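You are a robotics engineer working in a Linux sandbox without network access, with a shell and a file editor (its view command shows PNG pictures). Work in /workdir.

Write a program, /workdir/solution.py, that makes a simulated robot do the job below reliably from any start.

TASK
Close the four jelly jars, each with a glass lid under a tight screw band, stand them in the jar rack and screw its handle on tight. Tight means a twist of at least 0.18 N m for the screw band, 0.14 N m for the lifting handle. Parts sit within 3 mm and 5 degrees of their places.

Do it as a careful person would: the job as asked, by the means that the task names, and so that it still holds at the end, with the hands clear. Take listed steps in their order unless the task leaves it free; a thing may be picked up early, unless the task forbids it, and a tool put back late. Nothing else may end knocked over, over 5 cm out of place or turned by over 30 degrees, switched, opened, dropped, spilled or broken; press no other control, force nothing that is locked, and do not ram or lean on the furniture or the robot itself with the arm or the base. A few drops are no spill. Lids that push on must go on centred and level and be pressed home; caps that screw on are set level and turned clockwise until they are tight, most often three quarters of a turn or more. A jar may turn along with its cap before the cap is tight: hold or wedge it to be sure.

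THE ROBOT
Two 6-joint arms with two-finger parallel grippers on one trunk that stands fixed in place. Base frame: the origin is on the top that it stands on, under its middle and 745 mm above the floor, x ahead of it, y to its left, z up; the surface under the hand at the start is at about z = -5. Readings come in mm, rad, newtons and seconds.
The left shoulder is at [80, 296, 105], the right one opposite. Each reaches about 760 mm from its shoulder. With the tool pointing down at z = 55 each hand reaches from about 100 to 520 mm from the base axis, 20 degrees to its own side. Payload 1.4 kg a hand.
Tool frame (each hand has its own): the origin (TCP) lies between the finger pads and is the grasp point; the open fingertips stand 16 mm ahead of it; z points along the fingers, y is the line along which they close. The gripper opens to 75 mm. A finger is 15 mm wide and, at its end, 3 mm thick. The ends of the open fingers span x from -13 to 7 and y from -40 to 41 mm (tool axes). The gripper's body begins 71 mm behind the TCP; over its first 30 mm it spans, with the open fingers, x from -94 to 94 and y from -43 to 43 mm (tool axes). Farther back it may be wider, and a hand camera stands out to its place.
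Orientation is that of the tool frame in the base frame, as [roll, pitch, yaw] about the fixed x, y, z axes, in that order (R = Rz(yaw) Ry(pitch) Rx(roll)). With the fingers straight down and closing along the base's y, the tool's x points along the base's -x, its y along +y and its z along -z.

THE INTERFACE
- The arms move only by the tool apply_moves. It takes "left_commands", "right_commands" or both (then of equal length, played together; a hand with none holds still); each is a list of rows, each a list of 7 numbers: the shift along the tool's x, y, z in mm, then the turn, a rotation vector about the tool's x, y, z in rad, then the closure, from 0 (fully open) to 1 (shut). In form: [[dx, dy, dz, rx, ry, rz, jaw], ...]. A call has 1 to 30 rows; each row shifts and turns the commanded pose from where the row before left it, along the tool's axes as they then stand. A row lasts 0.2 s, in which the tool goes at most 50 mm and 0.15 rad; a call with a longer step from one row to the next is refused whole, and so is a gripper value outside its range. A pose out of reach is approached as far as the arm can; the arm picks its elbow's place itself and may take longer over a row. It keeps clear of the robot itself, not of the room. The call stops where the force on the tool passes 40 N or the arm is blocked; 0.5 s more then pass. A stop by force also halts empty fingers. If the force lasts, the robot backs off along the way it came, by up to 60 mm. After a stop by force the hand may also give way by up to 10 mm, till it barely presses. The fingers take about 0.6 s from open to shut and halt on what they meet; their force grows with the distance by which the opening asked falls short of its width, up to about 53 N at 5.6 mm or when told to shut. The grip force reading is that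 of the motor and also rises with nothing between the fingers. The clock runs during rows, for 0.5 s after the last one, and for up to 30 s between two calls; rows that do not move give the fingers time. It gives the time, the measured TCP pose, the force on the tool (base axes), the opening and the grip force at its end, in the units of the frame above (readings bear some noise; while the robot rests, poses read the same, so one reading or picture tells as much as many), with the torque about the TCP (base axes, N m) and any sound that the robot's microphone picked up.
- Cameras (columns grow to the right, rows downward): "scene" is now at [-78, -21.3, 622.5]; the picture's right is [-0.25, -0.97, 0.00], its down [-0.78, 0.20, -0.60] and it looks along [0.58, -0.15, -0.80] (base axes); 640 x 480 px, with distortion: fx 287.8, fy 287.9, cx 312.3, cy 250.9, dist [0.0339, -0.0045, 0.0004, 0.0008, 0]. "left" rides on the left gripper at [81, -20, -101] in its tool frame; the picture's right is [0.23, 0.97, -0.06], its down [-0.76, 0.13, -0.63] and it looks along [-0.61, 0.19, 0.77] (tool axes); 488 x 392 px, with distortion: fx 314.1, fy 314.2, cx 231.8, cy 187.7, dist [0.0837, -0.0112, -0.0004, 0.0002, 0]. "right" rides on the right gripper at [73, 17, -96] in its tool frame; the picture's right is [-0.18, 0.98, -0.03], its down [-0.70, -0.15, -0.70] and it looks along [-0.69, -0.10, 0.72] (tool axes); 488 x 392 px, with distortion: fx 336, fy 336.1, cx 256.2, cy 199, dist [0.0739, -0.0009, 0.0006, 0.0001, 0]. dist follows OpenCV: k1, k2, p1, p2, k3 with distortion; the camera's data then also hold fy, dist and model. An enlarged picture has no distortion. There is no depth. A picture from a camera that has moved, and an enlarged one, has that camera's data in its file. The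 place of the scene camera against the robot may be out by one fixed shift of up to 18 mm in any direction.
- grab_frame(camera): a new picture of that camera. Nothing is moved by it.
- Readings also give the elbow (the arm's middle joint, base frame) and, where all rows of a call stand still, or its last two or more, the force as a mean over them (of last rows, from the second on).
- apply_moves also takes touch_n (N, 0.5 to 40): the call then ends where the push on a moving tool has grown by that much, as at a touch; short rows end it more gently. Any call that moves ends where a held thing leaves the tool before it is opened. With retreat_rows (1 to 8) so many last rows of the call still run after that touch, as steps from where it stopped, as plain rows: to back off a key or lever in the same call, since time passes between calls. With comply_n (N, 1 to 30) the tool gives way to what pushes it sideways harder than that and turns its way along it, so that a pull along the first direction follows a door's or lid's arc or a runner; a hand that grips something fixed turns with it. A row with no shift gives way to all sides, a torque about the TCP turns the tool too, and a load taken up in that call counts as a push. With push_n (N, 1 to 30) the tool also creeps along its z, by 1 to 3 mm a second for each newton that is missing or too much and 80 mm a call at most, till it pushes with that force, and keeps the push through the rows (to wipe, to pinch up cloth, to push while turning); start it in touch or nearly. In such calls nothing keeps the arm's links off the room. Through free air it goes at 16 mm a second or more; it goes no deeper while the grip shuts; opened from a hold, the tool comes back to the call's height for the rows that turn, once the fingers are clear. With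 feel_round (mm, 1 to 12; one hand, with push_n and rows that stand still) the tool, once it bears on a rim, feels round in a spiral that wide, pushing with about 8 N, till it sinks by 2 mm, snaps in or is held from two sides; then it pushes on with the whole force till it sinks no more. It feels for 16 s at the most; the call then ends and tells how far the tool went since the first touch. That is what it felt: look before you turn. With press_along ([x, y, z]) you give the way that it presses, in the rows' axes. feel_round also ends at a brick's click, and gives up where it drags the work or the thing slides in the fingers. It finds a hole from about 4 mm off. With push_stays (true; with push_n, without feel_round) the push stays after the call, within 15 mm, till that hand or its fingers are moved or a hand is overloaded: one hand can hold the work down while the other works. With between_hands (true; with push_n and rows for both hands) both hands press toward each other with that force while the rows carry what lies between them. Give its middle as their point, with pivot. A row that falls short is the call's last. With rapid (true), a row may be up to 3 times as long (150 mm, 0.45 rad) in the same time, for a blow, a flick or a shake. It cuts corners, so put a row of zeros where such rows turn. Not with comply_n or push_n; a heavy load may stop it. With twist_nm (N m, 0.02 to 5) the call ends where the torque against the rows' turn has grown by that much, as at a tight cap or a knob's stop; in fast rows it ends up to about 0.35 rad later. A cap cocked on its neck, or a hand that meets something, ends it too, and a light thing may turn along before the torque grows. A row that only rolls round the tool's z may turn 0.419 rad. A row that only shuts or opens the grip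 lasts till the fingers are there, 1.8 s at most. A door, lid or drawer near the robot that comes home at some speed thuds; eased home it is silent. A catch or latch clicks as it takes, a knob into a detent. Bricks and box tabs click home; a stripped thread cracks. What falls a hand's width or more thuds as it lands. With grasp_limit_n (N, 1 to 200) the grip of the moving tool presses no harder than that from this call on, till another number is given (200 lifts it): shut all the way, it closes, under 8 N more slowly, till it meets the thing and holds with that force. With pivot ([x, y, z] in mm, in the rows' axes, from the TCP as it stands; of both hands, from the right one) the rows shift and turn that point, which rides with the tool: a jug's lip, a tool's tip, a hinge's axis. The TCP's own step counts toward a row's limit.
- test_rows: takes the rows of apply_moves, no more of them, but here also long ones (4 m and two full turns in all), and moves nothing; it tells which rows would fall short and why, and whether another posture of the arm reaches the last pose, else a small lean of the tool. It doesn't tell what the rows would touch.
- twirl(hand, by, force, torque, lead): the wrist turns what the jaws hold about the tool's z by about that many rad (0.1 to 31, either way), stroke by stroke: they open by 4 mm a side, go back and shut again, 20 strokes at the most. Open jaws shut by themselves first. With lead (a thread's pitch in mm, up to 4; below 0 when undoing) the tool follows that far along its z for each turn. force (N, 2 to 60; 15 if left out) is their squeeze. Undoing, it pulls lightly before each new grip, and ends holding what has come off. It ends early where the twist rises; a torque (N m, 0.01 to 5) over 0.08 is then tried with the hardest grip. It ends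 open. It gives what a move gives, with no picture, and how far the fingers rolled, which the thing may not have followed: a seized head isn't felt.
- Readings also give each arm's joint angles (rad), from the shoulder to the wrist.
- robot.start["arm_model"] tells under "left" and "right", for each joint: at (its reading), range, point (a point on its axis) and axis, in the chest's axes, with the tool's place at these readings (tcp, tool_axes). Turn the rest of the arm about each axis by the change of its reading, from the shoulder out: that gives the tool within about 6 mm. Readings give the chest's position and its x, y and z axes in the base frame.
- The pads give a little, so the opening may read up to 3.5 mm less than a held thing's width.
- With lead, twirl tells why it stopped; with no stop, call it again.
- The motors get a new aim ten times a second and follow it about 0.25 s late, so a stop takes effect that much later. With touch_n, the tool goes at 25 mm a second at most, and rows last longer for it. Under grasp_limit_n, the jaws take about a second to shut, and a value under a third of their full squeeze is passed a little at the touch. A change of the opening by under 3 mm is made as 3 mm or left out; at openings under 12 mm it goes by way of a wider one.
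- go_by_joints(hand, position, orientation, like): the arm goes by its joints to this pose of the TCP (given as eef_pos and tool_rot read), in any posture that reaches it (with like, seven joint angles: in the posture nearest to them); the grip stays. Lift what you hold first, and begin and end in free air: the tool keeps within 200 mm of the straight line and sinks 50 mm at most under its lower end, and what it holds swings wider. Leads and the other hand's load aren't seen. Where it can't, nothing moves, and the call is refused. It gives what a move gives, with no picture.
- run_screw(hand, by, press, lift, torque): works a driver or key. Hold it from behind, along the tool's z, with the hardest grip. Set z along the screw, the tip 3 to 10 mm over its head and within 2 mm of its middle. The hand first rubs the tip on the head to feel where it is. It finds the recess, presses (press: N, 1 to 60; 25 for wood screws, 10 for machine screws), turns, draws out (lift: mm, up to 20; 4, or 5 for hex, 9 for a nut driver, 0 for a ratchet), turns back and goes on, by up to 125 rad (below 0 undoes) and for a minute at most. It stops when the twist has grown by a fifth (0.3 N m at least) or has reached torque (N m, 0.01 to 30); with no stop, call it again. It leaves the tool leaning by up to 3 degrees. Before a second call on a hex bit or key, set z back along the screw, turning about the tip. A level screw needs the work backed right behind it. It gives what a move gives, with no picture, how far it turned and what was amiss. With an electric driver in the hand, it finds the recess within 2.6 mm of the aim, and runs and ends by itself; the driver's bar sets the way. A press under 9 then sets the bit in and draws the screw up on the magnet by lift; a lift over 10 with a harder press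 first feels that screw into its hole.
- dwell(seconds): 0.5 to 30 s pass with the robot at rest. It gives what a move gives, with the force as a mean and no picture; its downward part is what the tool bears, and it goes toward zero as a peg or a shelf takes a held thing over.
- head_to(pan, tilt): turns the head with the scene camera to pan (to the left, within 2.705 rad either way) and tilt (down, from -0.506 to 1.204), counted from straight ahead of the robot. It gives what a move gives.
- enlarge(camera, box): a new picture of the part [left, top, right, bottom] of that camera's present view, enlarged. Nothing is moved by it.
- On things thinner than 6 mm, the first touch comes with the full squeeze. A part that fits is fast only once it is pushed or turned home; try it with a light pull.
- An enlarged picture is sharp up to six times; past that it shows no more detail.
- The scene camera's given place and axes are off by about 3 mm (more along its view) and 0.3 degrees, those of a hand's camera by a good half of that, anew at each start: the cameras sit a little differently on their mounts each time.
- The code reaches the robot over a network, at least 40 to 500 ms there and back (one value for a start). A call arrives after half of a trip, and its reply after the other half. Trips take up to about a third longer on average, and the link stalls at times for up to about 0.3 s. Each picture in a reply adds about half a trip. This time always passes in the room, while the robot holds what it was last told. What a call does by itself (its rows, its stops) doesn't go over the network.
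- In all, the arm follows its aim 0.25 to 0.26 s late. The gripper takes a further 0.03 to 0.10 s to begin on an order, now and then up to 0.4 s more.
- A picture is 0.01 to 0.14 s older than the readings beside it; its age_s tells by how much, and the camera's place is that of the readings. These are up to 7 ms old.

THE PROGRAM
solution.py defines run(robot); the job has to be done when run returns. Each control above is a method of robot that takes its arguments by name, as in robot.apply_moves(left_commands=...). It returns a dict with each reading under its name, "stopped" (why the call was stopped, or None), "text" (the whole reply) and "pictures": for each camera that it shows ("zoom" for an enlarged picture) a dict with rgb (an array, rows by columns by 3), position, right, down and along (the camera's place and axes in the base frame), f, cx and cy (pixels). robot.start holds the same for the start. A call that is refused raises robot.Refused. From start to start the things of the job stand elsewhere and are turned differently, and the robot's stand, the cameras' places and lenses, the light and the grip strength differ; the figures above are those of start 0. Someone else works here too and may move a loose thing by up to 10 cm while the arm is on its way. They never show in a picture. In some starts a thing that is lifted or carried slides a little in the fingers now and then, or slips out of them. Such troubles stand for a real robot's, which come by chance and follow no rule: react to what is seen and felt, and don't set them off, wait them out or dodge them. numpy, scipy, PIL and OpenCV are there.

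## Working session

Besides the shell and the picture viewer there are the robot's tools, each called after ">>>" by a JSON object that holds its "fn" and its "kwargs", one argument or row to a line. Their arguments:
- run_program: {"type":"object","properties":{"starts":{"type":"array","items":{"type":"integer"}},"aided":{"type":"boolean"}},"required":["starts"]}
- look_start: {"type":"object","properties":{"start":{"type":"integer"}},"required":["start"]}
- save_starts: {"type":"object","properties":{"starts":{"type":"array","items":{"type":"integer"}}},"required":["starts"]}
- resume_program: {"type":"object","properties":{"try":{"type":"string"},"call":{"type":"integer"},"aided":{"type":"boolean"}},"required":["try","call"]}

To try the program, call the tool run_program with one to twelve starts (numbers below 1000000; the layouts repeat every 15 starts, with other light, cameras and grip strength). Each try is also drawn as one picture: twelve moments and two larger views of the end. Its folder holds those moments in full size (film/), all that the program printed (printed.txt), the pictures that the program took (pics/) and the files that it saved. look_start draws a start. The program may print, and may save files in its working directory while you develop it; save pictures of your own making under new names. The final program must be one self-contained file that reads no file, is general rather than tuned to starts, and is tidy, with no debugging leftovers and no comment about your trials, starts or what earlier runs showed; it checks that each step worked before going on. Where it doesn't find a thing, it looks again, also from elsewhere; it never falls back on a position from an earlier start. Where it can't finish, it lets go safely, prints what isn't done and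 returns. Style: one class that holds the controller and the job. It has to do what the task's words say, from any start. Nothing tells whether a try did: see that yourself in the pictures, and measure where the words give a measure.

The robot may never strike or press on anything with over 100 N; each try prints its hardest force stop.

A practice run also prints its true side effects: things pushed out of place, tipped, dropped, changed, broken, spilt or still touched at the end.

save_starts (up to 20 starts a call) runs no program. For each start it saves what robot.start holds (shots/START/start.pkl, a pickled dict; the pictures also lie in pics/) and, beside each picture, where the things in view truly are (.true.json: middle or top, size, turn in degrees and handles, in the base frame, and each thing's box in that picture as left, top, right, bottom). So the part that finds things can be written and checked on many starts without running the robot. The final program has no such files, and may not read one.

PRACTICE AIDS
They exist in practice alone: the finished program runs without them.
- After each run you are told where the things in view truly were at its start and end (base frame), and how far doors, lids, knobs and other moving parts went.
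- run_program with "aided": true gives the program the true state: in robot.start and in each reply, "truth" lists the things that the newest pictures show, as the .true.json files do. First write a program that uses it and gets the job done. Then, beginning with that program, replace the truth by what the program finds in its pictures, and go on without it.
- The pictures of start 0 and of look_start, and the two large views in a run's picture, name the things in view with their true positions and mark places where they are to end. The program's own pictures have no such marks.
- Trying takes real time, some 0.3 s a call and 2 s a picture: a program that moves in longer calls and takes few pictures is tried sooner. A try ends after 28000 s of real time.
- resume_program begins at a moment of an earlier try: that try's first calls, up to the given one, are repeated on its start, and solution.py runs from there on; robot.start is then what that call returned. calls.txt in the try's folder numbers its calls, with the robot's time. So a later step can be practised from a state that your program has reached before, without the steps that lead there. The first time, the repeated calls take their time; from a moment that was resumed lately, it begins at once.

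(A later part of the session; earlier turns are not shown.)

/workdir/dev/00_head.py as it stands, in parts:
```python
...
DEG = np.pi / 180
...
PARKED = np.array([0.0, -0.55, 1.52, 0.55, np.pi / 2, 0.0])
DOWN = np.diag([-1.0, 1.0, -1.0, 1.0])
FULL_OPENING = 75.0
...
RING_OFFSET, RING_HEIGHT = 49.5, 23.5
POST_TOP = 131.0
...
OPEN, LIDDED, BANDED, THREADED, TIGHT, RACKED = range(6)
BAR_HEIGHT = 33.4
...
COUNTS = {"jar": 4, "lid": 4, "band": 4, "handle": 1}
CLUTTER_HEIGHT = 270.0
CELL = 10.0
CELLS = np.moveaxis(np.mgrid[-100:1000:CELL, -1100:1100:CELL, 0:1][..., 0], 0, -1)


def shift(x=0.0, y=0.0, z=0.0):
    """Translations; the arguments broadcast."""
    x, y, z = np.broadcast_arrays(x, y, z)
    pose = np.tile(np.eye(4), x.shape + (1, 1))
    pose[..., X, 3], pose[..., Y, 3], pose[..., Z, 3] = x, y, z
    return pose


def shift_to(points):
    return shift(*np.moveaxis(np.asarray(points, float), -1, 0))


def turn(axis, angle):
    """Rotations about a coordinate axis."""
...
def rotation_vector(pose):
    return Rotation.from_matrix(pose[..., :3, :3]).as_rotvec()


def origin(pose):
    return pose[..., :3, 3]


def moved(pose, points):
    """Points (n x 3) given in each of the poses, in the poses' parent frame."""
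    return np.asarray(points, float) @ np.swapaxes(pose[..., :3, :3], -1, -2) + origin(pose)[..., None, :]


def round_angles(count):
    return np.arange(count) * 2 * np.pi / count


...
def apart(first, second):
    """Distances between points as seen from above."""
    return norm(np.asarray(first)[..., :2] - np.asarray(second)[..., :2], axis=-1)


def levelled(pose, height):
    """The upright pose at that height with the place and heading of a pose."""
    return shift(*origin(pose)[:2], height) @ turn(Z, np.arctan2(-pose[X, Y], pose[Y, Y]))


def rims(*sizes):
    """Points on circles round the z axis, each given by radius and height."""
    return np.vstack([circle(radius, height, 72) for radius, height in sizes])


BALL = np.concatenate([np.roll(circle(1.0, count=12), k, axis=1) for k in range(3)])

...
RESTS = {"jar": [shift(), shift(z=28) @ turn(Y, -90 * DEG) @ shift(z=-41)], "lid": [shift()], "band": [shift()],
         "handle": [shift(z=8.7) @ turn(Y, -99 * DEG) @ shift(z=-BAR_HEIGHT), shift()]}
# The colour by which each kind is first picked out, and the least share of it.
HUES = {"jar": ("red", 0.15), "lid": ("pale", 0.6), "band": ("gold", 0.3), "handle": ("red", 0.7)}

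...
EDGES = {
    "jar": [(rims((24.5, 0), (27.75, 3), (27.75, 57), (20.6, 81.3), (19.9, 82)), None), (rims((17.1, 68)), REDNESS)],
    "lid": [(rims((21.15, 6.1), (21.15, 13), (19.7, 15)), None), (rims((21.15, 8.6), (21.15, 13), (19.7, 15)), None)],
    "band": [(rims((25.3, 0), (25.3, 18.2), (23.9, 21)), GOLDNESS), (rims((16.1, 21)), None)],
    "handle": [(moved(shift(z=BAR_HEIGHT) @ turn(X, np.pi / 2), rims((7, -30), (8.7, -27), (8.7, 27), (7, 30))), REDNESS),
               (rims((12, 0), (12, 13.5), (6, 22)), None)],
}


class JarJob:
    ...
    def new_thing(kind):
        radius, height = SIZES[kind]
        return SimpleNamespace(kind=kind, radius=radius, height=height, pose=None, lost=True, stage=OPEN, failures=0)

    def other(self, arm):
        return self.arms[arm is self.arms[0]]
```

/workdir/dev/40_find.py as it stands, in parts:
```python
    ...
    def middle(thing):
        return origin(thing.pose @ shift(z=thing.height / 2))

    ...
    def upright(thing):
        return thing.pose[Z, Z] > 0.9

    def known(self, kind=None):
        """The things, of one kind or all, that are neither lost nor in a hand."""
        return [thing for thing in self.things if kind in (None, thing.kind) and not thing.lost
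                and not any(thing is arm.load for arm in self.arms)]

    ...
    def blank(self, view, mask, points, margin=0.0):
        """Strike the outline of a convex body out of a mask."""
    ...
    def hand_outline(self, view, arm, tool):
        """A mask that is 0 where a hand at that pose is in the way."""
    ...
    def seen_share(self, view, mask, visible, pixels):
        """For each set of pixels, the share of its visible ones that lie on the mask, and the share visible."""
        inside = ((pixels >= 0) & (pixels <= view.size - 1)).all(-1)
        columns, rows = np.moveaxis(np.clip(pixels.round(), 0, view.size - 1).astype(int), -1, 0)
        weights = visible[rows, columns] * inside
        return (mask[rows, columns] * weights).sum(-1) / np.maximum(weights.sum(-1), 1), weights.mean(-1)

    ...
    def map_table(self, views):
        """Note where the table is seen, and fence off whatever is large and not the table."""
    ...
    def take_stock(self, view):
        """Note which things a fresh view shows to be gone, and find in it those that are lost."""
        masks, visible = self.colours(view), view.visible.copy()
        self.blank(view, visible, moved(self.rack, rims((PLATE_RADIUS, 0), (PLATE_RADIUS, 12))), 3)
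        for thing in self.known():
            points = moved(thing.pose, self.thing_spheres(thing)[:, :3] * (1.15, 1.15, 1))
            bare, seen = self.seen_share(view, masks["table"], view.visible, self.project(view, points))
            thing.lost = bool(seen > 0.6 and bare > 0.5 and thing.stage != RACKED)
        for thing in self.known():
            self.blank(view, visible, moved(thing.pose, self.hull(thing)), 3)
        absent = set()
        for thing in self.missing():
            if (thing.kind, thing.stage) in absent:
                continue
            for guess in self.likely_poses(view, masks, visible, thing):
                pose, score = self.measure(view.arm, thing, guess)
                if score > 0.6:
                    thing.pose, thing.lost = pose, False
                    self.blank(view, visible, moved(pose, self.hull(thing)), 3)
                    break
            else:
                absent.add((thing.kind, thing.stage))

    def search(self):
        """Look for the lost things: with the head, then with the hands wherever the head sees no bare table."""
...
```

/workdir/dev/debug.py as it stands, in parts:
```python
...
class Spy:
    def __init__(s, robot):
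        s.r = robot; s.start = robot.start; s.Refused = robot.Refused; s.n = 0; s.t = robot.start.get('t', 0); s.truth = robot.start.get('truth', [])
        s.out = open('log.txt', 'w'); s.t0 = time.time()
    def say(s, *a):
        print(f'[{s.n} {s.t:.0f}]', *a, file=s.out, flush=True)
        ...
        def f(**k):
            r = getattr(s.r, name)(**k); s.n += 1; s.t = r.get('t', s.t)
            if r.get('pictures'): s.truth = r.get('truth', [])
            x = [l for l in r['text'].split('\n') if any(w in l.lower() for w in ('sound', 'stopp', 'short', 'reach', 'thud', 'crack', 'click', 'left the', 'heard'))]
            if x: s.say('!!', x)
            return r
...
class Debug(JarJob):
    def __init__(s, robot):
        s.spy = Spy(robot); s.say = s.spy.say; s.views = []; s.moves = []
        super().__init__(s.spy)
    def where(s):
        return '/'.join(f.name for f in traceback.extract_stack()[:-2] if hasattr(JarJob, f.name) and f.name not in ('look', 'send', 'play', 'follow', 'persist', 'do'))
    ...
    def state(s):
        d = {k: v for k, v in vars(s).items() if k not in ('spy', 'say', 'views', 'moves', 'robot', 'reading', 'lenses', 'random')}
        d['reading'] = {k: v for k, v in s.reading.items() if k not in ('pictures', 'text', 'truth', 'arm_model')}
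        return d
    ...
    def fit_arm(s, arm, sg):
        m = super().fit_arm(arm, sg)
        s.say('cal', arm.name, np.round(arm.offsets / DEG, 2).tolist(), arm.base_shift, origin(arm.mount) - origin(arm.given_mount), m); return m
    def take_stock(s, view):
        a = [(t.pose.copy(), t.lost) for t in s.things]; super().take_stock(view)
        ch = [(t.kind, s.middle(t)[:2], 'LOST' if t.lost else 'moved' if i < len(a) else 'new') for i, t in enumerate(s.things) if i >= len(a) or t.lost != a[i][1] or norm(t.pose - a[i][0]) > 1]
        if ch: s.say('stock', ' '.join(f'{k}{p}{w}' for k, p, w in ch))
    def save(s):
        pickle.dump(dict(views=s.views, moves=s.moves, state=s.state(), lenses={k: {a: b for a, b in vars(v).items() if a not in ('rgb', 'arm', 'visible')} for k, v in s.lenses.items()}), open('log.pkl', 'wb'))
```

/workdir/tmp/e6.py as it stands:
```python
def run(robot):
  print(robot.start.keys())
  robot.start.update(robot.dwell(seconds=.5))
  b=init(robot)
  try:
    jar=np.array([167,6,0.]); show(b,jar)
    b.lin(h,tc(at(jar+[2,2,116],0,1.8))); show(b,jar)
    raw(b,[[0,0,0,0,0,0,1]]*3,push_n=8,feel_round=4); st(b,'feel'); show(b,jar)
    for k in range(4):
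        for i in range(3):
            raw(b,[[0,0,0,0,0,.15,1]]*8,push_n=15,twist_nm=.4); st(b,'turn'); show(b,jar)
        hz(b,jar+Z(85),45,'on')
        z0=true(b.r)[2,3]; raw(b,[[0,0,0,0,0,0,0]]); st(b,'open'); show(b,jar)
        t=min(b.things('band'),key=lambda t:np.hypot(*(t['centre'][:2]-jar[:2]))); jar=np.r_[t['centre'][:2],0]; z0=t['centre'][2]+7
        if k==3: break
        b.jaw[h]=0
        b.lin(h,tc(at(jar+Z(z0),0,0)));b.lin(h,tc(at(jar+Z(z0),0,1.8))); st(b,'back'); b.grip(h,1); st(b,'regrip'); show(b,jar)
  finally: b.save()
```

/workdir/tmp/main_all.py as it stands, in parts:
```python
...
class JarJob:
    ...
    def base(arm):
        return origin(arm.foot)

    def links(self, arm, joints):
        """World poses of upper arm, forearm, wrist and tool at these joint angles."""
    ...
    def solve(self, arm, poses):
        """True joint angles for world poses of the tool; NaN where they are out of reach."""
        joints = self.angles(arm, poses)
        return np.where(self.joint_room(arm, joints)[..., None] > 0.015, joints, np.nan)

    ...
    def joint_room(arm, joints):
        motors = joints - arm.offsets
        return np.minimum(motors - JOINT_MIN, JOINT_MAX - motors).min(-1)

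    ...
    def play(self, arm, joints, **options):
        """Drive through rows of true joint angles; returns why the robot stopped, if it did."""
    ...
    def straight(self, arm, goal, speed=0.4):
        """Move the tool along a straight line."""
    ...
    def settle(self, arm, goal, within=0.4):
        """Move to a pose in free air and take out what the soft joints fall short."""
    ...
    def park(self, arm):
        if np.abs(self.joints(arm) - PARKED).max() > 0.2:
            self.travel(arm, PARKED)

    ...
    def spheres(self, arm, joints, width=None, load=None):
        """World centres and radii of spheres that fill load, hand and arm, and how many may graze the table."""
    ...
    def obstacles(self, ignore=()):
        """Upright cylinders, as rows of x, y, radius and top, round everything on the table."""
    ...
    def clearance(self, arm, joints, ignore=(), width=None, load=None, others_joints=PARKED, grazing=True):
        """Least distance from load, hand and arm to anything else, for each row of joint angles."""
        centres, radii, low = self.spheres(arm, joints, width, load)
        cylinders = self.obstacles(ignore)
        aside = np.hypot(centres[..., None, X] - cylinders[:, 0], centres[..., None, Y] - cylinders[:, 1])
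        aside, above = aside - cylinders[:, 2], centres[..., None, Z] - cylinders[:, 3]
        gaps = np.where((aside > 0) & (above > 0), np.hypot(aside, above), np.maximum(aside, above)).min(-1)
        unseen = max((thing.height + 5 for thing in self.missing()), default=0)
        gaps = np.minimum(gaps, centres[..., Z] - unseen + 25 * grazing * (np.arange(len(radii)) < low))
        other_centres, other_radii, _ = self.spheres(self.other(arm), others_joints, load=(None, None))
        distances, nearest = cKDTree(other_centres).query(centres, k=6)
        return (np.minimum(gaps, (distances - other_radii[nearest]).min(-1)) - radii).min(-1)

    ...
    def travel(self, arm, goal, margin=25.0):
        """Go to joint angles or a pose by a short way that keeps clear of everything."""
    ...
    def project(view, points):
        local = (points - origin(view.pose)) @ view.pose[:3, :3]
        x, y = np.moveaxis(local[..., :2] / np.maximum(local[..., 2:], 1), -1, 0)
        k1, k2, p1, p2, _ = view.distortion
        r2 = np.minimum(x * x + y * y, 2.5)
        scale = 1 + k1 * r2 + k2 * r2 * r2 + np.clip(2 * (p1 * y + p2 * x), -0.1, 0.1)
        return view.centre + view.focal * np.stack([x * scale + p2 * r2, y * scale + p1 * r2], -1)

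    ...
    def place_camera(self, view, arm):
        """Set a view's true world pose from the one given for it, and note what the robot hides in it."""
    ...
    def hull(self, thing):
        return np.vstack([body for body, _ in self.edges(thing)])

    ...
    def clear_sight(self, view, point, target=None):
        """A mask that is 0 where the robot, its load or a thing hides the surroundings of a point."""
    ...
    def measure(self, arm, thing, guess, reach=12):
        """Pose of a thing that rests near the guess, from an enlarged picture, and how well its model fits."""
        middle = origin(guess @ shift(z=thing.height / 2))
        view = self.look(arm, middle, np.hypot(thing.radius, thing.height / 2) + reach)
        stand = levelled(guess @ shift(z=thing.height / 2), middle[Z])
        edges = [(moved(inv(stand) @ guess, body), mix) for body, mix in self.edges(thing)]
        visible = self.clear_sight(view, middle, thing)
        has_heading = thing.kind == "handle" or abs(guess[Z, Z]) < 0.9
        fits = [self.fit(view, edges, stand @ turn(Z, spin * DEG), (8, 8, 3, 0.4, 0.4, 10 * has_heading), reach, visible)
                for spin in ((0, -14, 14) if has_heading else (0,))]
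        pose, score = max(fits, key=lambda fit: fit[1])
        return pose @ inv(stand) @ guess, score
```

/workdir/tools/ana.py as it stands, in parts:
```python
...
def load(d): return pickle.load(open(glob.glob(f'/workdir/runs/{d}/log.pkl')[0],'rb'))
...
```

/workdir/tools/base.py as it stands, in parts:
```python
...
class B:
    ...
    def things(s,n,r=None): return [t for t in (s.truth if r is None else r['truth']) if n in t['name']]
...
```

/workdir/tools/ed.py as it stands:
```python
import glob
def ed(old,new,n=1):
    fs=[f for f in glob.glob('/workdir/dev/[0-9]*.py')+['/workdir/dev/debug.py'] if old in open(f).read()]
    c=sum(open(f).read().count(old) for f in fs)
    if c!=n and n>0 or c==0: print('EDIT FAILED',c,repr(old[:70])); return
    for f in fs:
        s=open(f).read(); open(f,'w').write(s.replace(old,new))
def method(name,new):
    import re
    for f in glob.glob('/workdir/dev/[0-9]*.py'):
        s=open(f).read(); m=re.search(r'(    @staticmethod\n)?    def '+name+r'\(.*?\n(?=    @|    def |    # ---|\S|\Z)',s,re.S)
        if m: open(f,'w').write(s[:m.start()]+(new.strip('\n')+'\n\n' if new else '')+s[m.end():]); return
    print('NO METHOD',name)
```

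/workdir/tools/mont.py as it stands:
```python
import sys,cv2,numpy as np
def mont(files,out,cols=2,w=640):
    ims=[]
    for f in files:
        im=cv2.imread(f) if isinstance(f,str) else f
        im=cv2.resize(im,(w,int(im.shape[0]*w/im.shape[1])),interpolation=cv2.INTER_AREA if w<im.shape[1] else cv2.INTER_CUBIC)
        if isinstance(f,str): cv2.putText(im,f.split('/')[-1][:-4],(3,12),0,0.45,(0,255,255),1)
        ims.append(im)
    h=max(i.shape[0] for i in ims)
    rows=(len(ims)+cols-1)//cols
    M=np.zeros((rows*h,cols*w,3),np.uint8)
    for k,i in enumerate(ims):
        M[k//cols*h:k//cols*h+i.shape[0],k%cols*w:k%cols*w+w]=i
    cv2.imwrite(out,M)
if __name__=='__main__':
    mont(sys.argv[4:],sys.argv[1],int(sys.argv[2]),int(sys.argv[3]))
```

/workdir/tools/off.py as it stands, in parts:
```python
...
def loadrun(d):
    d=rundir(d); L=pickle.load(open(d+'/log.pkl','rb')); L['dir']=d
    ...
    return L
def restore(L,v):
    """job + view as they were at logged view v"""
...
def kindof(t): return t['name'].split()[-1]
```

```bash
cd /workdir && cat > dev/50_carry.py <<'E'
    # ---------------------------------------------------------------- picking and placing

    @staticmethod
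    def grips(thing, tilts, leans=0.0):
        """Poses of the tool in a thing's frame.  Tilt is about the line of the pads, lean across it."""
        height, ahead = (thing.height - 11, 2) if thing.stage >= BANDED else GRIPS[thing.kind]
        across_bar = 90 * DEG * (thing.kind == "handle" and thing.pose[Z, Z] > 0.9)
        return shift(z=height) @ turn(Z, across_bar) @ turn(X, leans) @ turn(Y, -tilts) @ DOWN @ shift(z=-ahead)

    @staticmethod
    def backed(thing, poses):
        """Poses of the tool from which open fingers no longer reach a thing that they held."""
        return poses @ shift(z=-66 if thing.kind == "jar" and thing.stage < BANDED else -36)

    def vantage(self, arm, pose, points, **scene):
        """A pose near the given one, and turned the same, from which a hand's camera sees these points best."""
        view = self.place_camera(self.lenses[arm.name], arm)
        tool = view.pose @ inv(arm.mount)
        visible = self.hand_outline(view, arm, tool)
        if arm.load:
            self.blank(view, visible, moved(tool @ arm.load_pose, self.hull(arm.load)))
        visible = cv2.erode(visible, np.ones((25, 25)), borderType=cv2.BORDER_CONSTANT, borderValue=0)
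        offsets = np.mgrid[-100:101:20, -100:101:20, 0:61:20].reshape(3, -1).T
        poses = shift_to(offsets) @ pose
        _, seen = self.seen_share(view, visible, visible, self.project(view, moved(tool @ inv(poses), points)))
        costs = self.strain(arm, poses[:, None], 25 * (1 - seen) + norm(offsets, axis=1) / 20, grazing=False, **scene)
        return poses[np.argmin(costs)] if np.isfinite(costs.min()) else pose

    def locate(self, arm, thing, near):
        """Go to a pose near the given one and measure from there where a thing rests."""
        self.travel(arm, self.vantage(arm, near, moved(thing.pose, self.hull(thing)[::7])))
        pose, score = self.measure(arm, thing, thing.pose)
        if score < GOOD_FIT:
            thing.lost = True
            self.take_stock(self.look(arm))
            raise RuntimeError(f"a {thing.kind} isn't where it should be")
        thing.pose = pose

    def grasp(self, arm, thing, force=200):
        """Shut the fingers and check by their opening that they hold the thing squarely."""
        self.set_fingers(arm, 0, force)
        if np.abs(np.subtract(WIDTHS[thing.kind], arm.width)).min() > 3:
            self.set_fingers(arm, FULL_OPENING)
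            raise RuntimeError(f"the {arm.name} hand missed a {thing.kind}")

    def take_hold(self, arm, thing, grip, force=200):
        self.park(self.other(arm))
        self.locate(arm, thing, self.backed(thing, thing.pose @ grip))
        self.travel(arm, self.backed(thing, thing.pose @ grip), margin=10)
        self.settle(arm, thing.pose @ grip)
        self.grasp(arm, thing, force)

    def lift(self, arm, thing):
        """Raise a thing that the fingers have shut on."""
        held = inv(self.tool(arm)) @ thing.pose
        arm.load, arm.load_pose = thing, shift(y=-(held @ shift(z=norm(origin(held))))[Y, 3]) @ held
        self.straight(arm, shift(z=LIFT) @ self.tool(arm), 0.25)

    def check_load(self, arm):
        """Measure how the load sits in the fingers."""
        thing, pose = arm.load, self.tool(arm) @ arm.load_pose
        view = self.look(arm, origin(pose @ shift(z=thing.height / 2)), np.hypot(thing.radius, thing.height / 2) + 8)
        tool = view.pose @ inv(arm.mount)
        edges = [(moved(arm.load_pose, body), mix) for body, mix in self.edges(thing)]
        slid, score = self.fit(view, edges, tool, (4, 1, 3, 0.7, 3, 0.7), 6, view.visible)
        if score < GOOD_FIT - 0.15:
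            raise RuntimeError(f"a {thing.kind} has slipped in the {arm.name} hand")
        arm.load_pose = inv(tool) @ slid @ arm.load_pose

    def press(self, arm, force=5, **options):
        """Lower the load till it bears on something; returns its pose."""
        down = [float(value) for value in -self.tool(arm)[Z, :3]]
        self.send(arm, np.zeros((2, 6)), push_n=force, press_along=down, **options)
        arm.command = self.read_pose(arm.name)
        return self.tool(arm) @ arm.load_pose

    def seat(self, arm, goal, rim):
        """Lower the load to a pose inside a rim of that height, and feel for the way in if it lands on the rim."""
        above = shift(z=rim + 7) @ goal @ inv(arm.load_pose)
        self.travel(arm, above, margin=10)
        self.settle(arm, above)
        for options in ({}, {"feel_round": 5}):
            if self.press(arm, **options)[Z, 3] < goal[Z, 3] + 0.55 * rim:
                return
        self.straight(arm, above, 0.25)
        raise RuntimeError(f"a {arm.load.kind} doesn't go down into its place")

    def let_go(self, arm, thing):
        if arm.load:
            pose = self.tool(arm) @ arm.load_pose
            thing.pose = levelled(pose, pose[Z, 3]) if pose[Z, Z] > 0.9 else pose
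        arm.load = None
        self.set_fingers(arm, FULL_OPENING)
        self.straight(arm, self.backed(thing, self.tool(arm)))
        arm.command = self.read_pose(arm.name)

    def pick_costs(self, arm, thing, poses, grips):
        """How awkward it is to pick a thing at each of these poses with each of these grips."""
        picks = poses[..., None, :, :] @ grips
        stages = np.stack([picks, self.backed(thing, picks), shift(z=LIFT) @ picks], -3)
        return self.strain(arm, stages, ignore=[thing], width=FULL_OPENING)

    def put_costs(self, arm, thing, goals, grips, costs, rim=0.0, onto=None):
        """How awkward it is to put a thing at each of these poses with each of these grips."""
        puts = goals[:, None] @ grips
        stages = np.stack([puts, self.backed(thing, puts), shift(z=rim + LIFT) @ puts], -3)
        return self.strain(arm, stages, costs, ignore=[thing, onto], width=FULL_OPENING)

    def plan_carry(self, things, tilts, goals, costs=0.0, **place):
        """The easiest way for either arm to take one of these things to one of the goals, or None."""
        plans = []
        for arm, thing in itertools.product(self.arms, things):
            spins = turn(Z, round_angles(24 if self.upright(thing) and thing.kind != "handle" else 2))
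            grips = self.grips(thing, tilts)
            picks = self.pick_costs(arm, thing, thing.pose @ spins, grips)
            picks += self.random.uniform(0, 3 * thing.failures, picks.shape)
            extra = picks.min(0) + (tilts / (18 * DEG)) ** 2 * self.upright(thing) + np.reshape(costs, (-1, 1))
            puts = self.put_costs(arm, thing, goals, grips, extra + thing.failures, **place)
            goal, grip = np.unravel_index(np.argmin(puts), puts.shape)
            if np.isfinite(puts[goal, grip]):
                plans.append(SimpleNamespace(cost=puts[goal, grip], arm=arm, thing=thing, goal=goals[goal],
                                             grip=spins[np.argmin(picks[:, grip])] @ grips[grip]))
        return min(plans, key=lambda plan: plan.cost, default=None)

    def pick(self, plan):
        self.take_hold(plan.arm, plan.thing, plan.grip, SQUEEZE)
        self.lift(plan.arm, plan.thing)

    def free_spots(self, thing, arm):
        """Upright poses on bare table in every heading, with costs that favour room and an arm's easy reach."""
        places = CELLS[::3, ::3][self.on_table[::3, ::3]]
        cylinders = self.obstacles([thing])
        gaps = apart(places[:, None], cylinders) - cylinders[:, 2] - thing.radius
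        reach = apart(places, self.base(arm))
        costs = (((np.maximum(100 - gaps, 0) / 30) ** 2).max(1) + np.maximum(130 - places[:, X], 0) / 10
                 + (np.maximum(np.abs(reach - 265) - 65, 0) / 15) ** 2 + apart(places, origin(thing.pose)) / 150)
        best = np.argsort(np.where(gaps.min(1) > 25, costs, np.inf))[:min(60, (gaps.min(1) > 25).sum())]
        return (shift_to(places[best])[:, None] @ HEADINGS[::2]).reshape(-1, 4, 4), np.repeat(costs[best], 12)

    def set_down(self, arm, goal):
        self.travel(arm, shift(z=LIFT) @ goal @ inv(arm.load_pose))
        self.check_load(arm)
        self.straight(arm, shift(z=8) @ goal @ inv(arm.load_pose))
        if self.press(arm)[Z, 3] > goal[Z, 3] + 10:
            raise RuntimeError(f"something is in the way under a {arm.load.kind}")
        self.let_go(arm, arm.load)

    def put_aside(self, arm, receiver):
        """Set the load down as it was picked up, if possible within an arm's easy reach."""
        thing = arm.load
        goals, costs = self.free_spots(thing, receiver)
        goals = goals @ min(RESTS[thing.kind], key=lambda rest: abs(rest[Z, Z] - thing.pose[Z, Z]))
        costs = self.put_costs(arm, thing, goals, inv(arm.load_pose)[None], costs[:, None])
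        if np.isinf(costs.min()):
            raise RuntimeError(f"there is no room for a {thing.kind}")
        self.set_down(arm, goals[np.argmin(costs)])

    def relocate(self, things, tilts, goals, costs):
        plan = self.plan_carry(things, tilts, goals, costs)
        if not plan:
            raise RuntimeError(f"no hand gets at a {things[0].kind}")
        self.pick(plan)
        self.set_down(plan.arm, plan.goal)

    def bring(self, things, receiver):
        """Move one of these like things into an arm's easy reach."""
        nearest = min(things, key=lambda thing: apart(origin(thing.pose), self.base(receiver)))
        self.relocate(things, np.arange(-10, 51, 5) * DEG, *self.free_spots(nearest, receiver))

    def stand_up(self, thing, receiver):
        """Stand up a thing that lies on its side, or else lay it where that can be done next."""
        lying = min(RESTS[thing.kind], key=lambda rest: rest[Z, Z])
        spots, costs = self.free_spots(thing, receiver)
        tips = np.array([0, -7, 7, -14, 14]) * DEG
        stands = shift(z=12 * np.abs(np.sin(tips))) @ turn(Y, tips)
        raising = self.grips(thing, np.array([-60, -54, 64, 68]) * DEG)
        later = self.pick_costs(receiver, thing, spots[:, None] @ lying @ HEADINGS[::12], raising).min((1, 2))
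        goals = np.concatenate([(spots[:, None] @ stands).reshape(-1, 4, 4), spots @ lying])
        costs = np.concatenate([(costs[:, None] + (tips / (8 * DEG)) ** 2).ravel(), costs + later + 20])
        tilts = np.array([-129, -114, -99, -84, -69, -63, -59, -55, -51, 55, 60, 64, 68, 84, 99, 114, 129, 144]) * DEG
        self.relocate([thing], tilts, goals, costs)

E
cat > dev/60_job.py <<'E'
    # ---------------------------------------------------------------- screwing

    def rolled(self, arm, poses, roll):
        """Poses turned about the tool's z axis till the last joint stands at that angle, counted clockwise."""
        for _ in range(3):
            poses = poses @ turn(Z, roll - arm.side * (self.angles(arm, poses)[..., 5] - arm.offsets[5]))
        return poses

    def stroke(self, arm, axis, angle, pitch, step, **options):
        """Swing the tool clockwise about the z axis of a frame, down a thread of that pitch, by a step a row.
        Returns the angle that it went and whether a rising twist ended it."""
        start = inv(axis) @ self.tool(arm, arm.command)
        angles = np.linspace(0, angle, int(abs(angle) / step) + 2)[1:]
        joints = self.angles(arm, axis @ shift(z=-pitch * angles / (2 * np.pi)) @ turn(Z, -angles) @ start)
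        stopped = self.play(arm, joints, **options)
        if stopped and "twist" not in stopped:
            raise RuntimeError(f"the {arm.name} arm was stopped ({stopped})")
        short = rotation_vector(turn(Z, angle / 2) @ inv(axis) @ self.tool(arm) @ inv(start))[Z]
        return angle / 2 - short, bool(stopped)

    def roll_to(self, arm, roll, pitch=0.0, step=0.14, **options):
        """A stroke about the tool's own z axis till the last joint stands at that angle."""
        tool = self.tool(arm, arm.command)
        now = arm.side * (self.joints(arm, arm.command)[5] - arm.offsets[5])
        extra = rotation_vector(inv(tool @ turn(Z, roll - now)) @ self.rolled(arm, tool, roll))[Z]
        return self.stroke(arm, tool @ DOWN, roll - now + extra, pitch, step, **options)

    def regrip_band(self, arm, jar):
        self.set_fingers(arm, FULL_OPENING)
        self.roll_to(arm, -ROLL)
        self.grasp(arm, jar, SQUEEZE)

    def plan_meeting(self, arm, jar):
        """A pose of a jar in the air at which one hand can turn its band, and the other hand's pose on its body."""
        holder, count = self.other(arm), 20000
        places = self.random.uniform((120, -260, 25), (500, 260, 170), (count, 3))
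        swing, tilt, side, slant = self.random.uniform((-0.9, 0.2, -0.9, 1.5), (0.9, 0.8, 0.9, 1.8), (count, 4)).T
        heading = np.arctan2(*(places - self.base(arm)).T[1::-1]) + swing
        poses = shift_to(places) @ turn(Z, heading) @ turn(Y, -tilt)
        holds = poses @ shift(z=HOLD_HEIGHT) @ turn(Z, np.pi + side) @ turn(Y, -slant) @ DOWN
        costs = places[:, Z] / 30 + 4 * tilt + apart(places, origin(jar.pose)) / 100
        costs = self.strain(holder, np.stack([holds, holds @ shift(z=-65)], 1), costs, ignore=[jar], grazing=False)
        grip = self.grips(jar, 0.0)
        turns = self.rolled(arm, (poses @ grip)[:, None], np.linspace(-ROLL, ROLL, 5))
        costs = self.strain(arm, turns, costs, ignore=[jar], load=(jar, inv(grip)), grazing=False)
        for index in np.argsort(costs)[:min(60, np.isfinite(costs).sum())]:
            gaps = self.clearance(arm, self.angles(arm, turns[index]), ignore=[jar],
                                  others_joints=self.angles(holder, holds[index]))
            if gaps.min() > 14:
                return poses[index], holds[index]
        raise RuntimeError("there is no room for both hands on a jar")

    # ---------------------------------------------------------------- the job

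    def can_screw(self, arm, jar):
        """Whether a hand can turn a band on this jar where it stands."""
        grips = shift(*origin(jar.pose)[:2], np.array([[83.0], [127.0]])) @ DOWN
        turns = self.rolled(arm, grips, np.linspace(-ROLL, ROLL, 5))
        return self.strain(arm, np.concatenate([turns[0], turns[1, :1]])[None], ignore=[jar])[0] < 6

    def close_jar(self, jar):
        """The next step in closing a jar, with the arm to which the least has to be brought."""
        wanted = ["lid", "band"][jar.stage:]

        def errands(arm):
            far = [min(apart(origin(part.pose), self.base(arm)) for part in self.known(kind)) > 490 for kind in wanted]
            return sum(far) + 1.1 * (not self.can_screw(arm, jar)) + apart(origin(jar.pose), self.base(arm)) / 9000

        arm = min(self.arms, key=errands)
        if not self.can_screw(arm, jar):
            self.bring([jar], arm)
        elif wanted:
            self.cover(arm, jar, wanted[0])
        else:
            self.screw_band(arm, jar)

    def cover(self, receiver, jar, kind):
        """Put a lid or a band on a jar, or else bring one nearer."""
        height, rim = SEATS[kind]
        goals = shift(*origin(jar.pose)[:2], height) @ HEADINGS
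        plan = self.plan_carry(self.known(kind), np.arange(-10, 26, 5) * DEG, goals, rim=rim, onto=jar)
        if not plan:
            self.bring(self.known(kind), receiver)
            return
        arm, part = plan.arm, plan.thing
        self.pick(plan)
        self.locate(arm, jar, shift(z=rim + LIFT) @ plan.goal @ inv(arm.load_pose))
        self.check_load(arm)
        self.seat(arm, shift_to(origin(jar.pose @ shift(z=height)) - origin(plan.goal)) @ plan.goal, rim)
        self.let_go(arm, part)
        self.things = [thing for thing in self.things if thing is not part]
        jar.stage, jar.height = jar.stage + 1, height + part.height
        self.locate(arm, jar, self.tool(arm))

    def screw_band(self, arm, jar):
        """Start a band's thread on the table, then lift the jar by it and tighten it against the other hand."""
        holder = self.other(arm)
        meeting, hold = self.plan_meeting(arm, jar)
        self.take_hold(arm, jar, inv(jar.pose) @ self.rolled(arm, jar.pose @ self.grips(jar, 0.0), -ROLL), SQUEEZE)
        if jar.stage == BANDED:
            self.straight(arm, shift(z=-1.5) @ self.tool(arm, arm.command))
            self.roll_to(arm, ROLL, BAND_PITCH)
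            jar.stage, jar.height = THREADED, jar.height - 2.5
            self.regrip_band(arm, jar)
        self.lift(arm, jar)
        self.travel(arm, self.rolled(arm, meeting @ self.grips(jar, 0.0), -ROLL))
        self.check_load(arm)
        hold = shift_to(origin(self.tool(arm) @ arm.load_pose @ shift(z=HOLD_HEIGHT)) - origin(hold)) @ hold
        self.travel(holder, hold @ shift(z=-65))
        self.settle(holder, hold, 1.0)
        self.grasp(holder, jar)
        for _ in range(6):
            _, tight = self.roll_to(arm, ROLL, BAND_PITCH, 0.07, twist_nm=0.25)
            if tight:
                jar.stage, jar.height = TIGHT, 94.0
                break
            self.regrip_band(arm, jar)
        self.set_fingers(holder, FULL_OPENING)
        self.straight(holder, self.tool(holder) @ shift(z=-65))
        self.park(holder)
        self.check_load(arm)
        self.put_aside(arm, self.keeper())

    def keeper(self):
        """The arm nearer to the rack."""
        return min(self.arms, key=lambda arm: apart(origin(self.rack), self.base(arm)))

    def find_fitting(self, arm, near, pose, edges):
        """Go to a pose near the given one and measure from there how far a part of the rack is from its pose."""
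        points = moved(pose, np.vstack([body for body, _ in edges]))
        self.travel(arm, self.vantage(arm, near, points[::5]))
        view = self.look(arm, points.mean(0), np.ptp(points, axis=0).max() / 2 + 12)
        found, score = self.fit(view, edges, pose, (4, 4, 1, 0.2, 0.2, 0), 6, self.clear_sight(view, points.mean(0)))
        if score < GOOD_FIT - 0.15:
            raise RuntimeError("the rack isn't where it should be")
        return shift_to(origin(found) - origin(pose))

    def rack_jar(self, jars):
        """Stand one of the closed jars in the farthest empty ring, or else bring one nearer."""
        racked = [origin(jar.pose) for jar in self.known("jar") if jar.stage == RACKED]
        rings = origin(self.rack @ HEADINGS[::6] @ shift(RING_OFFSET, RING_OFFSET))
        ring = max((ring for ring in rings if all(apart(ring, place) > 30 for place in racked)),
                   key=lambda ring: apart(ring, self.base(self.keeper())))
        plan = self.plan_carry(jars, np.arange(-10, 36, 5) * DEG, shift_to(ring) @ HEADINGS, rim=RING_HEIGHT)
        if not plan:
            self.bring(jars, self.keeper())
            return
        arm, jar = plan.arm, plan.thing
        self.pick(plan)
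        above = shift(z=RING_HEIGHT + LIFT) @ plan.goal @ inv(arm.load_pose)
        correction = self.find_fitting(arm, above, shift_to(ring), EDGES["ring"])
        self.check_load(arm)
        self.seat(arm, correction @ plan.goal, RING_HEIGHT)
        self.let_go(arm, jar)
        jar.stage = RACKED

    def mount_handle(self, handle):
        """Put the standing handle on the rack's stud, or else bring it nearer."""
        height, rim = SEATS["handle"]
        plan = self.plan_carry([handle], np.arange(-10, 36, 5) * DEG, levelled(self.rack, height) @ HEADINGS, rim=rim)
        if not plan:
            self.bring([handle], self.keeper())
            return
        arm = plan.arm
        self.pick(plan)
        above = shift(z=rim + LIFT) @ plan.goal @ inv(arm.load_pose)
        correction = self.find_fitting(arm, above, levelled(self.rack, POST_TOP), EDGES["stud"])
        self.check_load(arm)
        self.seat(arm, correction @ plan.goal, rim)

    def next_step(self):
        """Do the next step of the job; returns False if there is none."""
        self.search()
        jars = [jar for jar in self.known("jar") if jar.stage != RACKED]
        handle = self.known("handle")[0]
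        lying = [thing for thing in jars or [handle] if not self.upright(thing)]
        unclosed = [jar for jar in jars if jar.stage < TIGHT]
        if lying:
            self.stand_up(lying[0], self.keeper())
        elif unclosed:
            self.close_jar(min(unclosed, key=lambda jar: (jar.failures // 3, -jar.stage, abs(jar.pose[Y, 3]))))
        elif jars:
            self.rack_jar(jars)
        elif handle.stage == OPEN:
            self.mount_handle(handle)
        else:
            return False
        return True
E
cat > tmp/e.py <<'E'
import sys,re; sys.path.insert(0,'tools')
from ed import *
ed('"band": ("gold", 0.3)','"band": ("gold", 0.15)')
ed('''        stand = levelled(guess @ shift(z=thing.height / 2), middle[Z])
''','''        stand = levelled(guess @ shift_to(self.edges(thing)[0][0].mean(0)), middle[Z])
''')
ed("((0, -14, 14) if has_heading else (0,))","((0, -14, 14, 173, 187)[:3 if guess[Z, Z] > 0.9 else 5] if has_heading else (0,))")
ed("if score > 0.6:","if score > GOOD_FIT:")
ed('''               (rims((12, 0), (12, 13.5), (6, 22)), None)],
''','''               (rims((12, 0), (12, 13.5), (6, 22)), None)],
    "ring": [(rims((29.3, RING_HEIGHT)), None), (rims((31.5, RING_HEIGHT)), None)],
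    "stud": [(rims((4, 0), (4, -10)), None), (rims((4, 0)), None), (rims((6, -10), (6, -40)), None)],
''')
ed('''CLUTTER_HEIGHT = 270.0
''','''CLUTTER_HEIGHT = 270.0
GRIPS = {"jar": (48, 0), "lid": (10, 10), "band": (11, 8), "handle": (BAR_HEIGHT, 9)}
WIDTHS = {"jar": (54.5, 50.4), "lid": (41.2,), "band": (50.4,), "handle": (59, 16)}
SEATS = {"lid": (76.0, 6.0), "band": (79.0, 12.0), "handle": (125.0, 6.0)}
GOOD_FIT = 0.55
LIFT = 18.0
SQUEEZE = 40
ROLL = 1.9
BAND_PITCH = 3.6
HOLD_HEIGHT = 27.0
''')
ed('''BALL = np.c''','''HEADINGS = turn(Z, round_angles(24))
BALL = np.c''')
ed("self.spheres(self.other(arm), others_joints, load=(None, None))","self.spheres(self.other(arm), others_joints)")
method('strain','''
    def strain(self, arm, poses, costs=0.0, **scene):
        """Add to the costs of candidates how awkward each is; its poses lie along the last axis of the stack.
        Those that are impossible, or among many far from the best, get inf."""
        joints = self.solve(arm, poses).reshape(-1, poses.shape[-3], 6)
        wrist = ((joints[..., 4] - np.pi / 2) ** 2 + 0.25 * joints[..., 5] ** 2).mean(-1)
        cramped = (np.maximum(0.14 - self.joint_room(arm, joints).min(-1), 0) / 0.05) ** 2
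        least = np.broadcast_to(costs, poses.shape[:-3]).ravel() + wrist + cramped
        order = np.argsort(least)[:np.isfinite(least).sum()]
        totals = np.full(len(least), np.inf)
        for batch in np.split(order, range(400, len(order), 400)):
            if not len(batch) or least[batch[0]] > totals.min():
                break
            gap = self.clearance(arm, joints[batch], **scene).min(-1)
            totals[batch] = least[batch] + np.where(gap > 1, (np.maximum(22 - gap, 0) / 6) ** 2, np.inf)
        return totals.reshape(poses.shape[:-3])
''')
s=open('dev/debug.py').read()
a=s.index('    def take_stock'); b=s.index('    def save')
s=s[:a]+'''    def take_stock(s, view):
        a = [t.lost for t in s.things]; super().take_stock(view)
        ch = [f"{t.kind}{s.middle(t)}{'LOST' * t.lost}" for t, l in zip(s.things, a) if t.lost != l]
        if ch: s.say('stock', *ch)
    def near(s, p, r=45):
        return ' '.join(f"{t['name'].split()[-1]}{[int(x) for x in t['centre']]}y{t['yaw']:.0f}t{t['tilt']}" for t in s.spy.truth if apart(t['centre'], p) < r)
    def fit(s, view, edges, guess, spreads, reach, visible):
        p, sc = super().fit(view, edges, guess, spreads, reach, visible); d = inv(guess) @ p; w = s.where().split('/')
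        s.views[-1].setdefault('fits', []).append(dict(edges=[(b.astype(np.float16), m) for b, m in edges], guess=guess, spreads=spreads, reach=reach, visible=np.packbits(visible > 0), pose=p, score=sc))
        s.say(' fit', w[-3] if w[-2] == 'measure' else w[-2], origin(p), 'd', origin(d), rotation_vector(d) / DEG, f'{sc:.2f}', s.near(origin(p)))
        return p, sc
    def plan_carry(s, *a, **k):
        t = time.process_time(); p = super().plan_carry(*a, **k)
        s.say('plan', s.where().replace('next_step/', '').replace('/plan_carry', ''), p and (p.arm.name, p.thing.kind, origin(p.thing.pose).round(), origin(p.goal).round(), 'tilt', round(np.arccos(-p.grip[Z, Z]) / DEG), 'cost', round(float(p.cost), 1)), f'{time.process_time() - t:.1f}s')
        return p
    def ft(s, arm): return f"F{np.array(s.reading[arm.name + '_contact_force'])} T{s.reading[arm.name + '_wrist_torque']} w{arm.width}"
    def press(s, arm, *a, **k):
        b = s.tool(arm) @ arm.load_pose; p = super().press(arm, *a, **k); s.say(' press', k, origin(b), '->', origin(p), s.ft(arm), s.reading['stopped']); return p
    def grasp(s, arm, *a, **k):
        try: super().grasp(arm, *a, **k)
        finally: s.say(' grasp', arm.name, s.ft(arm))
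    def stroke(s, arm, axis, angle, *a, **k):
        r = super().stroke(arm, axis, angle, *a, **k)
        if angle > 0: s.say(' stroke', round(angle / DEG), round(r[0] / DEG), r[1], origin(s.tool(arm)), s.ft(arm), 'Tax %.2f' % (axis[:3, 2] @ s.reading[arm.name + '_wrist_torque']))
        return r
    def next_step(s):
        s.say('STEP'); s.marks[s.spy.n] = copy.deepcopy(s.state()); return super().next_step()
    def resume(s, path, n):
        L = pickle.load(open(path, 'rb')); st = L['marks'][n]; st.pop('reading'); vars(s).update(st)
        s.lenses = {k: SimpleNamespace(**x, rgb=np.zeros((*x['size'][::-1], 3), np.uint8)) for k, x in L['lenses'].items()}
'''+s[b:]
s=s.replace("s.views = []; s.moves = []\n        super().__init__(s.spy)","s.views = []; s.moves = []; s.marks = {}\n        if resume: s.robot = s.spy; s.reading = robot.start; s.random = np.random.default_rng(0); s.spy.n = resume[1]; s.resume(*resume)\n        else: super().__init__(s.spy)").replace("    def __init__(s, robot):\n        s.spy","    def __init__(s, robot, resume=None):\n        s.spy").replace("'moves', 'robot'","'moves', 'marks', 'robot'").replace("moves=s.moves, state","moves=s.moves, marks=s.marks, state")
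s=s.replace("np.round(arm.offsets / DEG, 2).tolist(), arm.base_shift,","arm.offsets / DEG, s.base(arm) - origin(arm.given_foot), rotation_vector(arm.foot) / DEG,").replace("        s.say('cal',","        if len(sg) > 6: s.say('cal',")
open('dev/debug.py','w').write(s)
E
python tmp/e.py
cat > tools/mock.py <<'E'
"""kinematic dry run of the whole job over the saved layouts (no physics, no pictures)"""
from off import *
LAY=pickle.load(open('/workdir/tmp/layouts.pkl','rb'))
RUN={0:30,1:31,2:32,3:33,4:34,5:35,6:36,7:37,8:38,9:39,10:40,11:41,12:42,13:43}
class Mock(JarJob):
    def __init__(s,k):
        st=pickle.load(open(f'/workdir/shots/{k}/start.pkl','rb')); super().__init__(SimpleNamespace(start=st,Refused=KeyError)); s.rows=0; s.calls=0; s.log=[]; s.hi=[]
        if k in RUN:
            L=loadrun(f'01[45]_start{RUN[k]}'); s.rack=L['state']['rack']; W=[restore(L,v)[1] for v in L['views'] if v['where']=='survey/turn_head'][-3:]; s.map_table(W)
        else:
            L=loadrun(f'*_start44'); [setattr(s,a,L['state'][a]) for a in ('rack','clutter','on_table','searchable')]
        s.things=[]
        for x in LAY[k]:
            if kindof(x) in COUNTS:
                t=s.new_thing(kindof(x)); P=turn(Z,(x['yaw']+90)*DEG)@RESTS[t.kind][0]; t.pose=shift(*(x['centre']-origin(P@shift(z=t.height/2)))[:2])@P; t.lost=False; s.things.append(t)
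        r=np.random.default_rng(k)
        for a in s.arms: a.offsets=r.normal(0,1,6)*np.array([.4,.4,.4,2.5,1.5,3])*DEG; a.command=s.links(a,PARKED-a.offsets)[-1]
    def read_pose(s,name): return [a for a in s.arms if a.name==name][0].command if hasattr(s,'arms') else super().read_pose(name)
    def send(s,arm,steps,**k):
        steps=np.array(steps); assert norm(steps[:,:3],axis=1).max()<=50 and norm(steps[:,3:],axis=1).max()<=.15,'long row'
        s.rows+=len(steps); s.calls+=1
        return 'twist' if 'twist_nm' in k and s.random.random()<.25 else None
    def set_fingers(s,arm,opening,force=200): arm.opening=arm.width=opening; s.calls+=1; s.rows+=5
    def grasp(s,arm,thing,*a,**k): arm.opening=0; arm.width=WIDTHS[thing.kind][0] if thing.kind!='handle' or not s.upright(thing) else 16
    def measure(s,arm,thing,guess,reach=12): return guess,1
    def check_load(s,arm): pass
    def look(s,arm=None,*a): return s.place_camera(s.lenses[arm.name if arm else 'scene'],arm)
    def fit(s,view,edges,guess,*a): return guess,1
    def seat(s,arm,goal,rim): s.goal=goal; super().seat(arm,goal,rim)
    def set_down(s,arm,goal): s.goal=goal; super().set_down(arm,goal)
    def press(s,arm,*a,**k): s.straight(arm,s.goal@inv(arm.load_pose)); return s.goal
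    def follow(s,arm,legs,speed):
        if arm.load and arm.load.kind=='jar': P=s.links(arm,np.concatenate(legs))[-1]@arm.load_pose; s.hi.append((P[:,Z,3].max(),np.arccos(min(P[:,Z,Z].min(),1))/DEG*(arm.load.stage<THREADED)))
        super().follow(arm,legs,speed)
    def plan_carry(s,*a,**k):
        p=super().plan_carry(*a,**k)
        if p: s.log.append(f"{p.arm.name[0].upper()}{p.thing.kind[0]}{'' if 'rim' in k else '>'}{np.arccos(-p.grip[Z,Z])/DEG:.0f}:{p.cost:.0f}")
        return p
    def plan_meeting(s,arm,jar):
        m,h=super().plan_meeting(arm,jar); s.log.append(f'M{origin(m).astype(int)}{np.arccos(m[Z,Z])/DEG:.0f}'); return m,h
if __name__=='__main__':
  import traceback
  for k in eval(sys.argv[1]):
    j=Mock(k); t=time.time()
    try:
        for i in range(45):
            if not j.next_step() or any(a.load for a in j.arms): break
    except RuntimeError as e: j.log.append(f"ERR {e} {[f.name for f in traceback.extract_tb(e.__traceback__)][1:]}")
    print(k,*j.log,f'| sim {j.rows*.2+j.calls*.9:.0f}s cpu {time.time()-t:.0f}s jar z/tilt',np.max(j.hi+[(0,0)],0).round(),flush=True)
E
cd tools; (python mock.py 'range(0,7)' > ../tmp/o1 2>&1 &  python mock.py 'range(7,14)' > ../tmp/o2 2>&1; wait); tail -n 20 ../tmp/o1 ../tmp/o2
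```

```text
==> ../tmp/o1 <==
0 Rl10:0 ERR a straight move is out of the right arm's reach ['next_step', 'close_jar', 'cover', 'let_go', 'straight'] | sim 25s cpu 1s jar z/tilt [0 0]
1 Rl0:0 Rb0:0 M[174 -42  90]25 Rl10:0 Rb10:0 ERR a straight move is out of the right arm's reach ['next_step', 'close_jar', 'cover', 'let_go', 'straight'] | sim 170s cpu 7s jar z/tilt [92.  0.]
2 Lj>35:8 Lj>0:3 ERR a pose is out of the left arm's reach ['next_step', 'close_jar', 'bring', 'relocate', 'set_down', 'set_down', 'travel'] | sim 32s cpu 1s jar z/tilt [118.   4.]
3 Lj>15:5 ERR a pose is out of the left arm's reach ['next_step', 'close_jar', 'bring', 'relocate', 'set_down', 'set_down', 'travel'] | sim 9s cpu 1s jar z/tilt [18.  0.]
4 Rl0:0 Rb5:0 M[182  24  64]36 Rj>15:4 Lj>5:6 Rl5:0 Rb5:0 ERR a pose is out of the right arm's reach ['next_step', 'close_jar', 'cover', 'seat', 'seat', 'travel'] | sim 221s cpu 9s jar z/tilt [118.   1.]
5 Rl0:0 Rb0:0 M[249 -91  72]30 Rl0:0 Rb10:0 M[124 -64  64]35 Lj>0:6 Rl5:0 Rb5:3 M[133  41  75]33 Rl25:2 ERR a pose is out of the right arm's reach ['next_step', 'close_jar', 'cover', 'locate', 'travel'] | sim 427s cpu 13s jar z/tilt [118.   0.]
6 Ll0:0 Lb0:0 ERR a pose is out of the left arm's reach ['next_step', 'close_jar', 'cover', 'locate', 'travel'] | sim 39s cpu 4s jar z/tilt [0 0]

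==> ../tmp/o2 <==
7 Ll0:0 Lb0:0 ERR a pose is out of the left arm's reach ['next_step', 'close_jar', 'cover', 'seat', 'seat', 'travel'] | sim 55s cpu 3s jar z/tilt [0 0]
8 Ll0:0 Lb0:0 ERR a pose is out of the left arm's reach ['next_step', 'close_jar', 'cover', 'seat', 'seat', 'travel'] | sim 36s cpu 3s jar z/tilt [0 0]
9 Rl0:0 ERR a pose is out of the right arm's reach ['next_step', 'close_jar', 'cover', 'seat', 'seat', 'travel'] | sim 16s cpu 1s jar z/tilt [0 0]
10 Ll0:0 Lb0:0 M[282 230  81]23 Ll20:1 Lb5:0 M[358 207  74]30 Ll20:2 ERR a pose is out of the left arm's reach ['next_step', 'close_jar', 'cover', 'locate', 'travel'] | sim 282s cpu 10s jar z/tilt [132.   0.]
11 Rl5:0 Rb5:0 M[174 -42  90]25 Rl10:0 Rb10:0 ERR a pose is out of the right arm's reach ['next_step', 'close_jar', 'cover', 'locate', 'travel'] | sim 155s cpu 7s jar z/tilt [92.  0.]
12 Lj>5:2 ERR a pose is out of the left arm's reach ['next_step', 'close_jar', 'bring', 'relocate', 'set_down', 'set_down', 'travel'] | sim 9s cpu 1s jar z/tilt [18.  0.]
13 Rl0:0 Rb0:0 M[136  19  49]41 Lj>5:4 ERR a pose is out of the left arm's reach ['next_step', 'close_jar', 'bring', 'relocate', 'set_down', 'set_down', 'travel'] | sim 134s cpu 7s jar z/tilt [110.   0.]
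```

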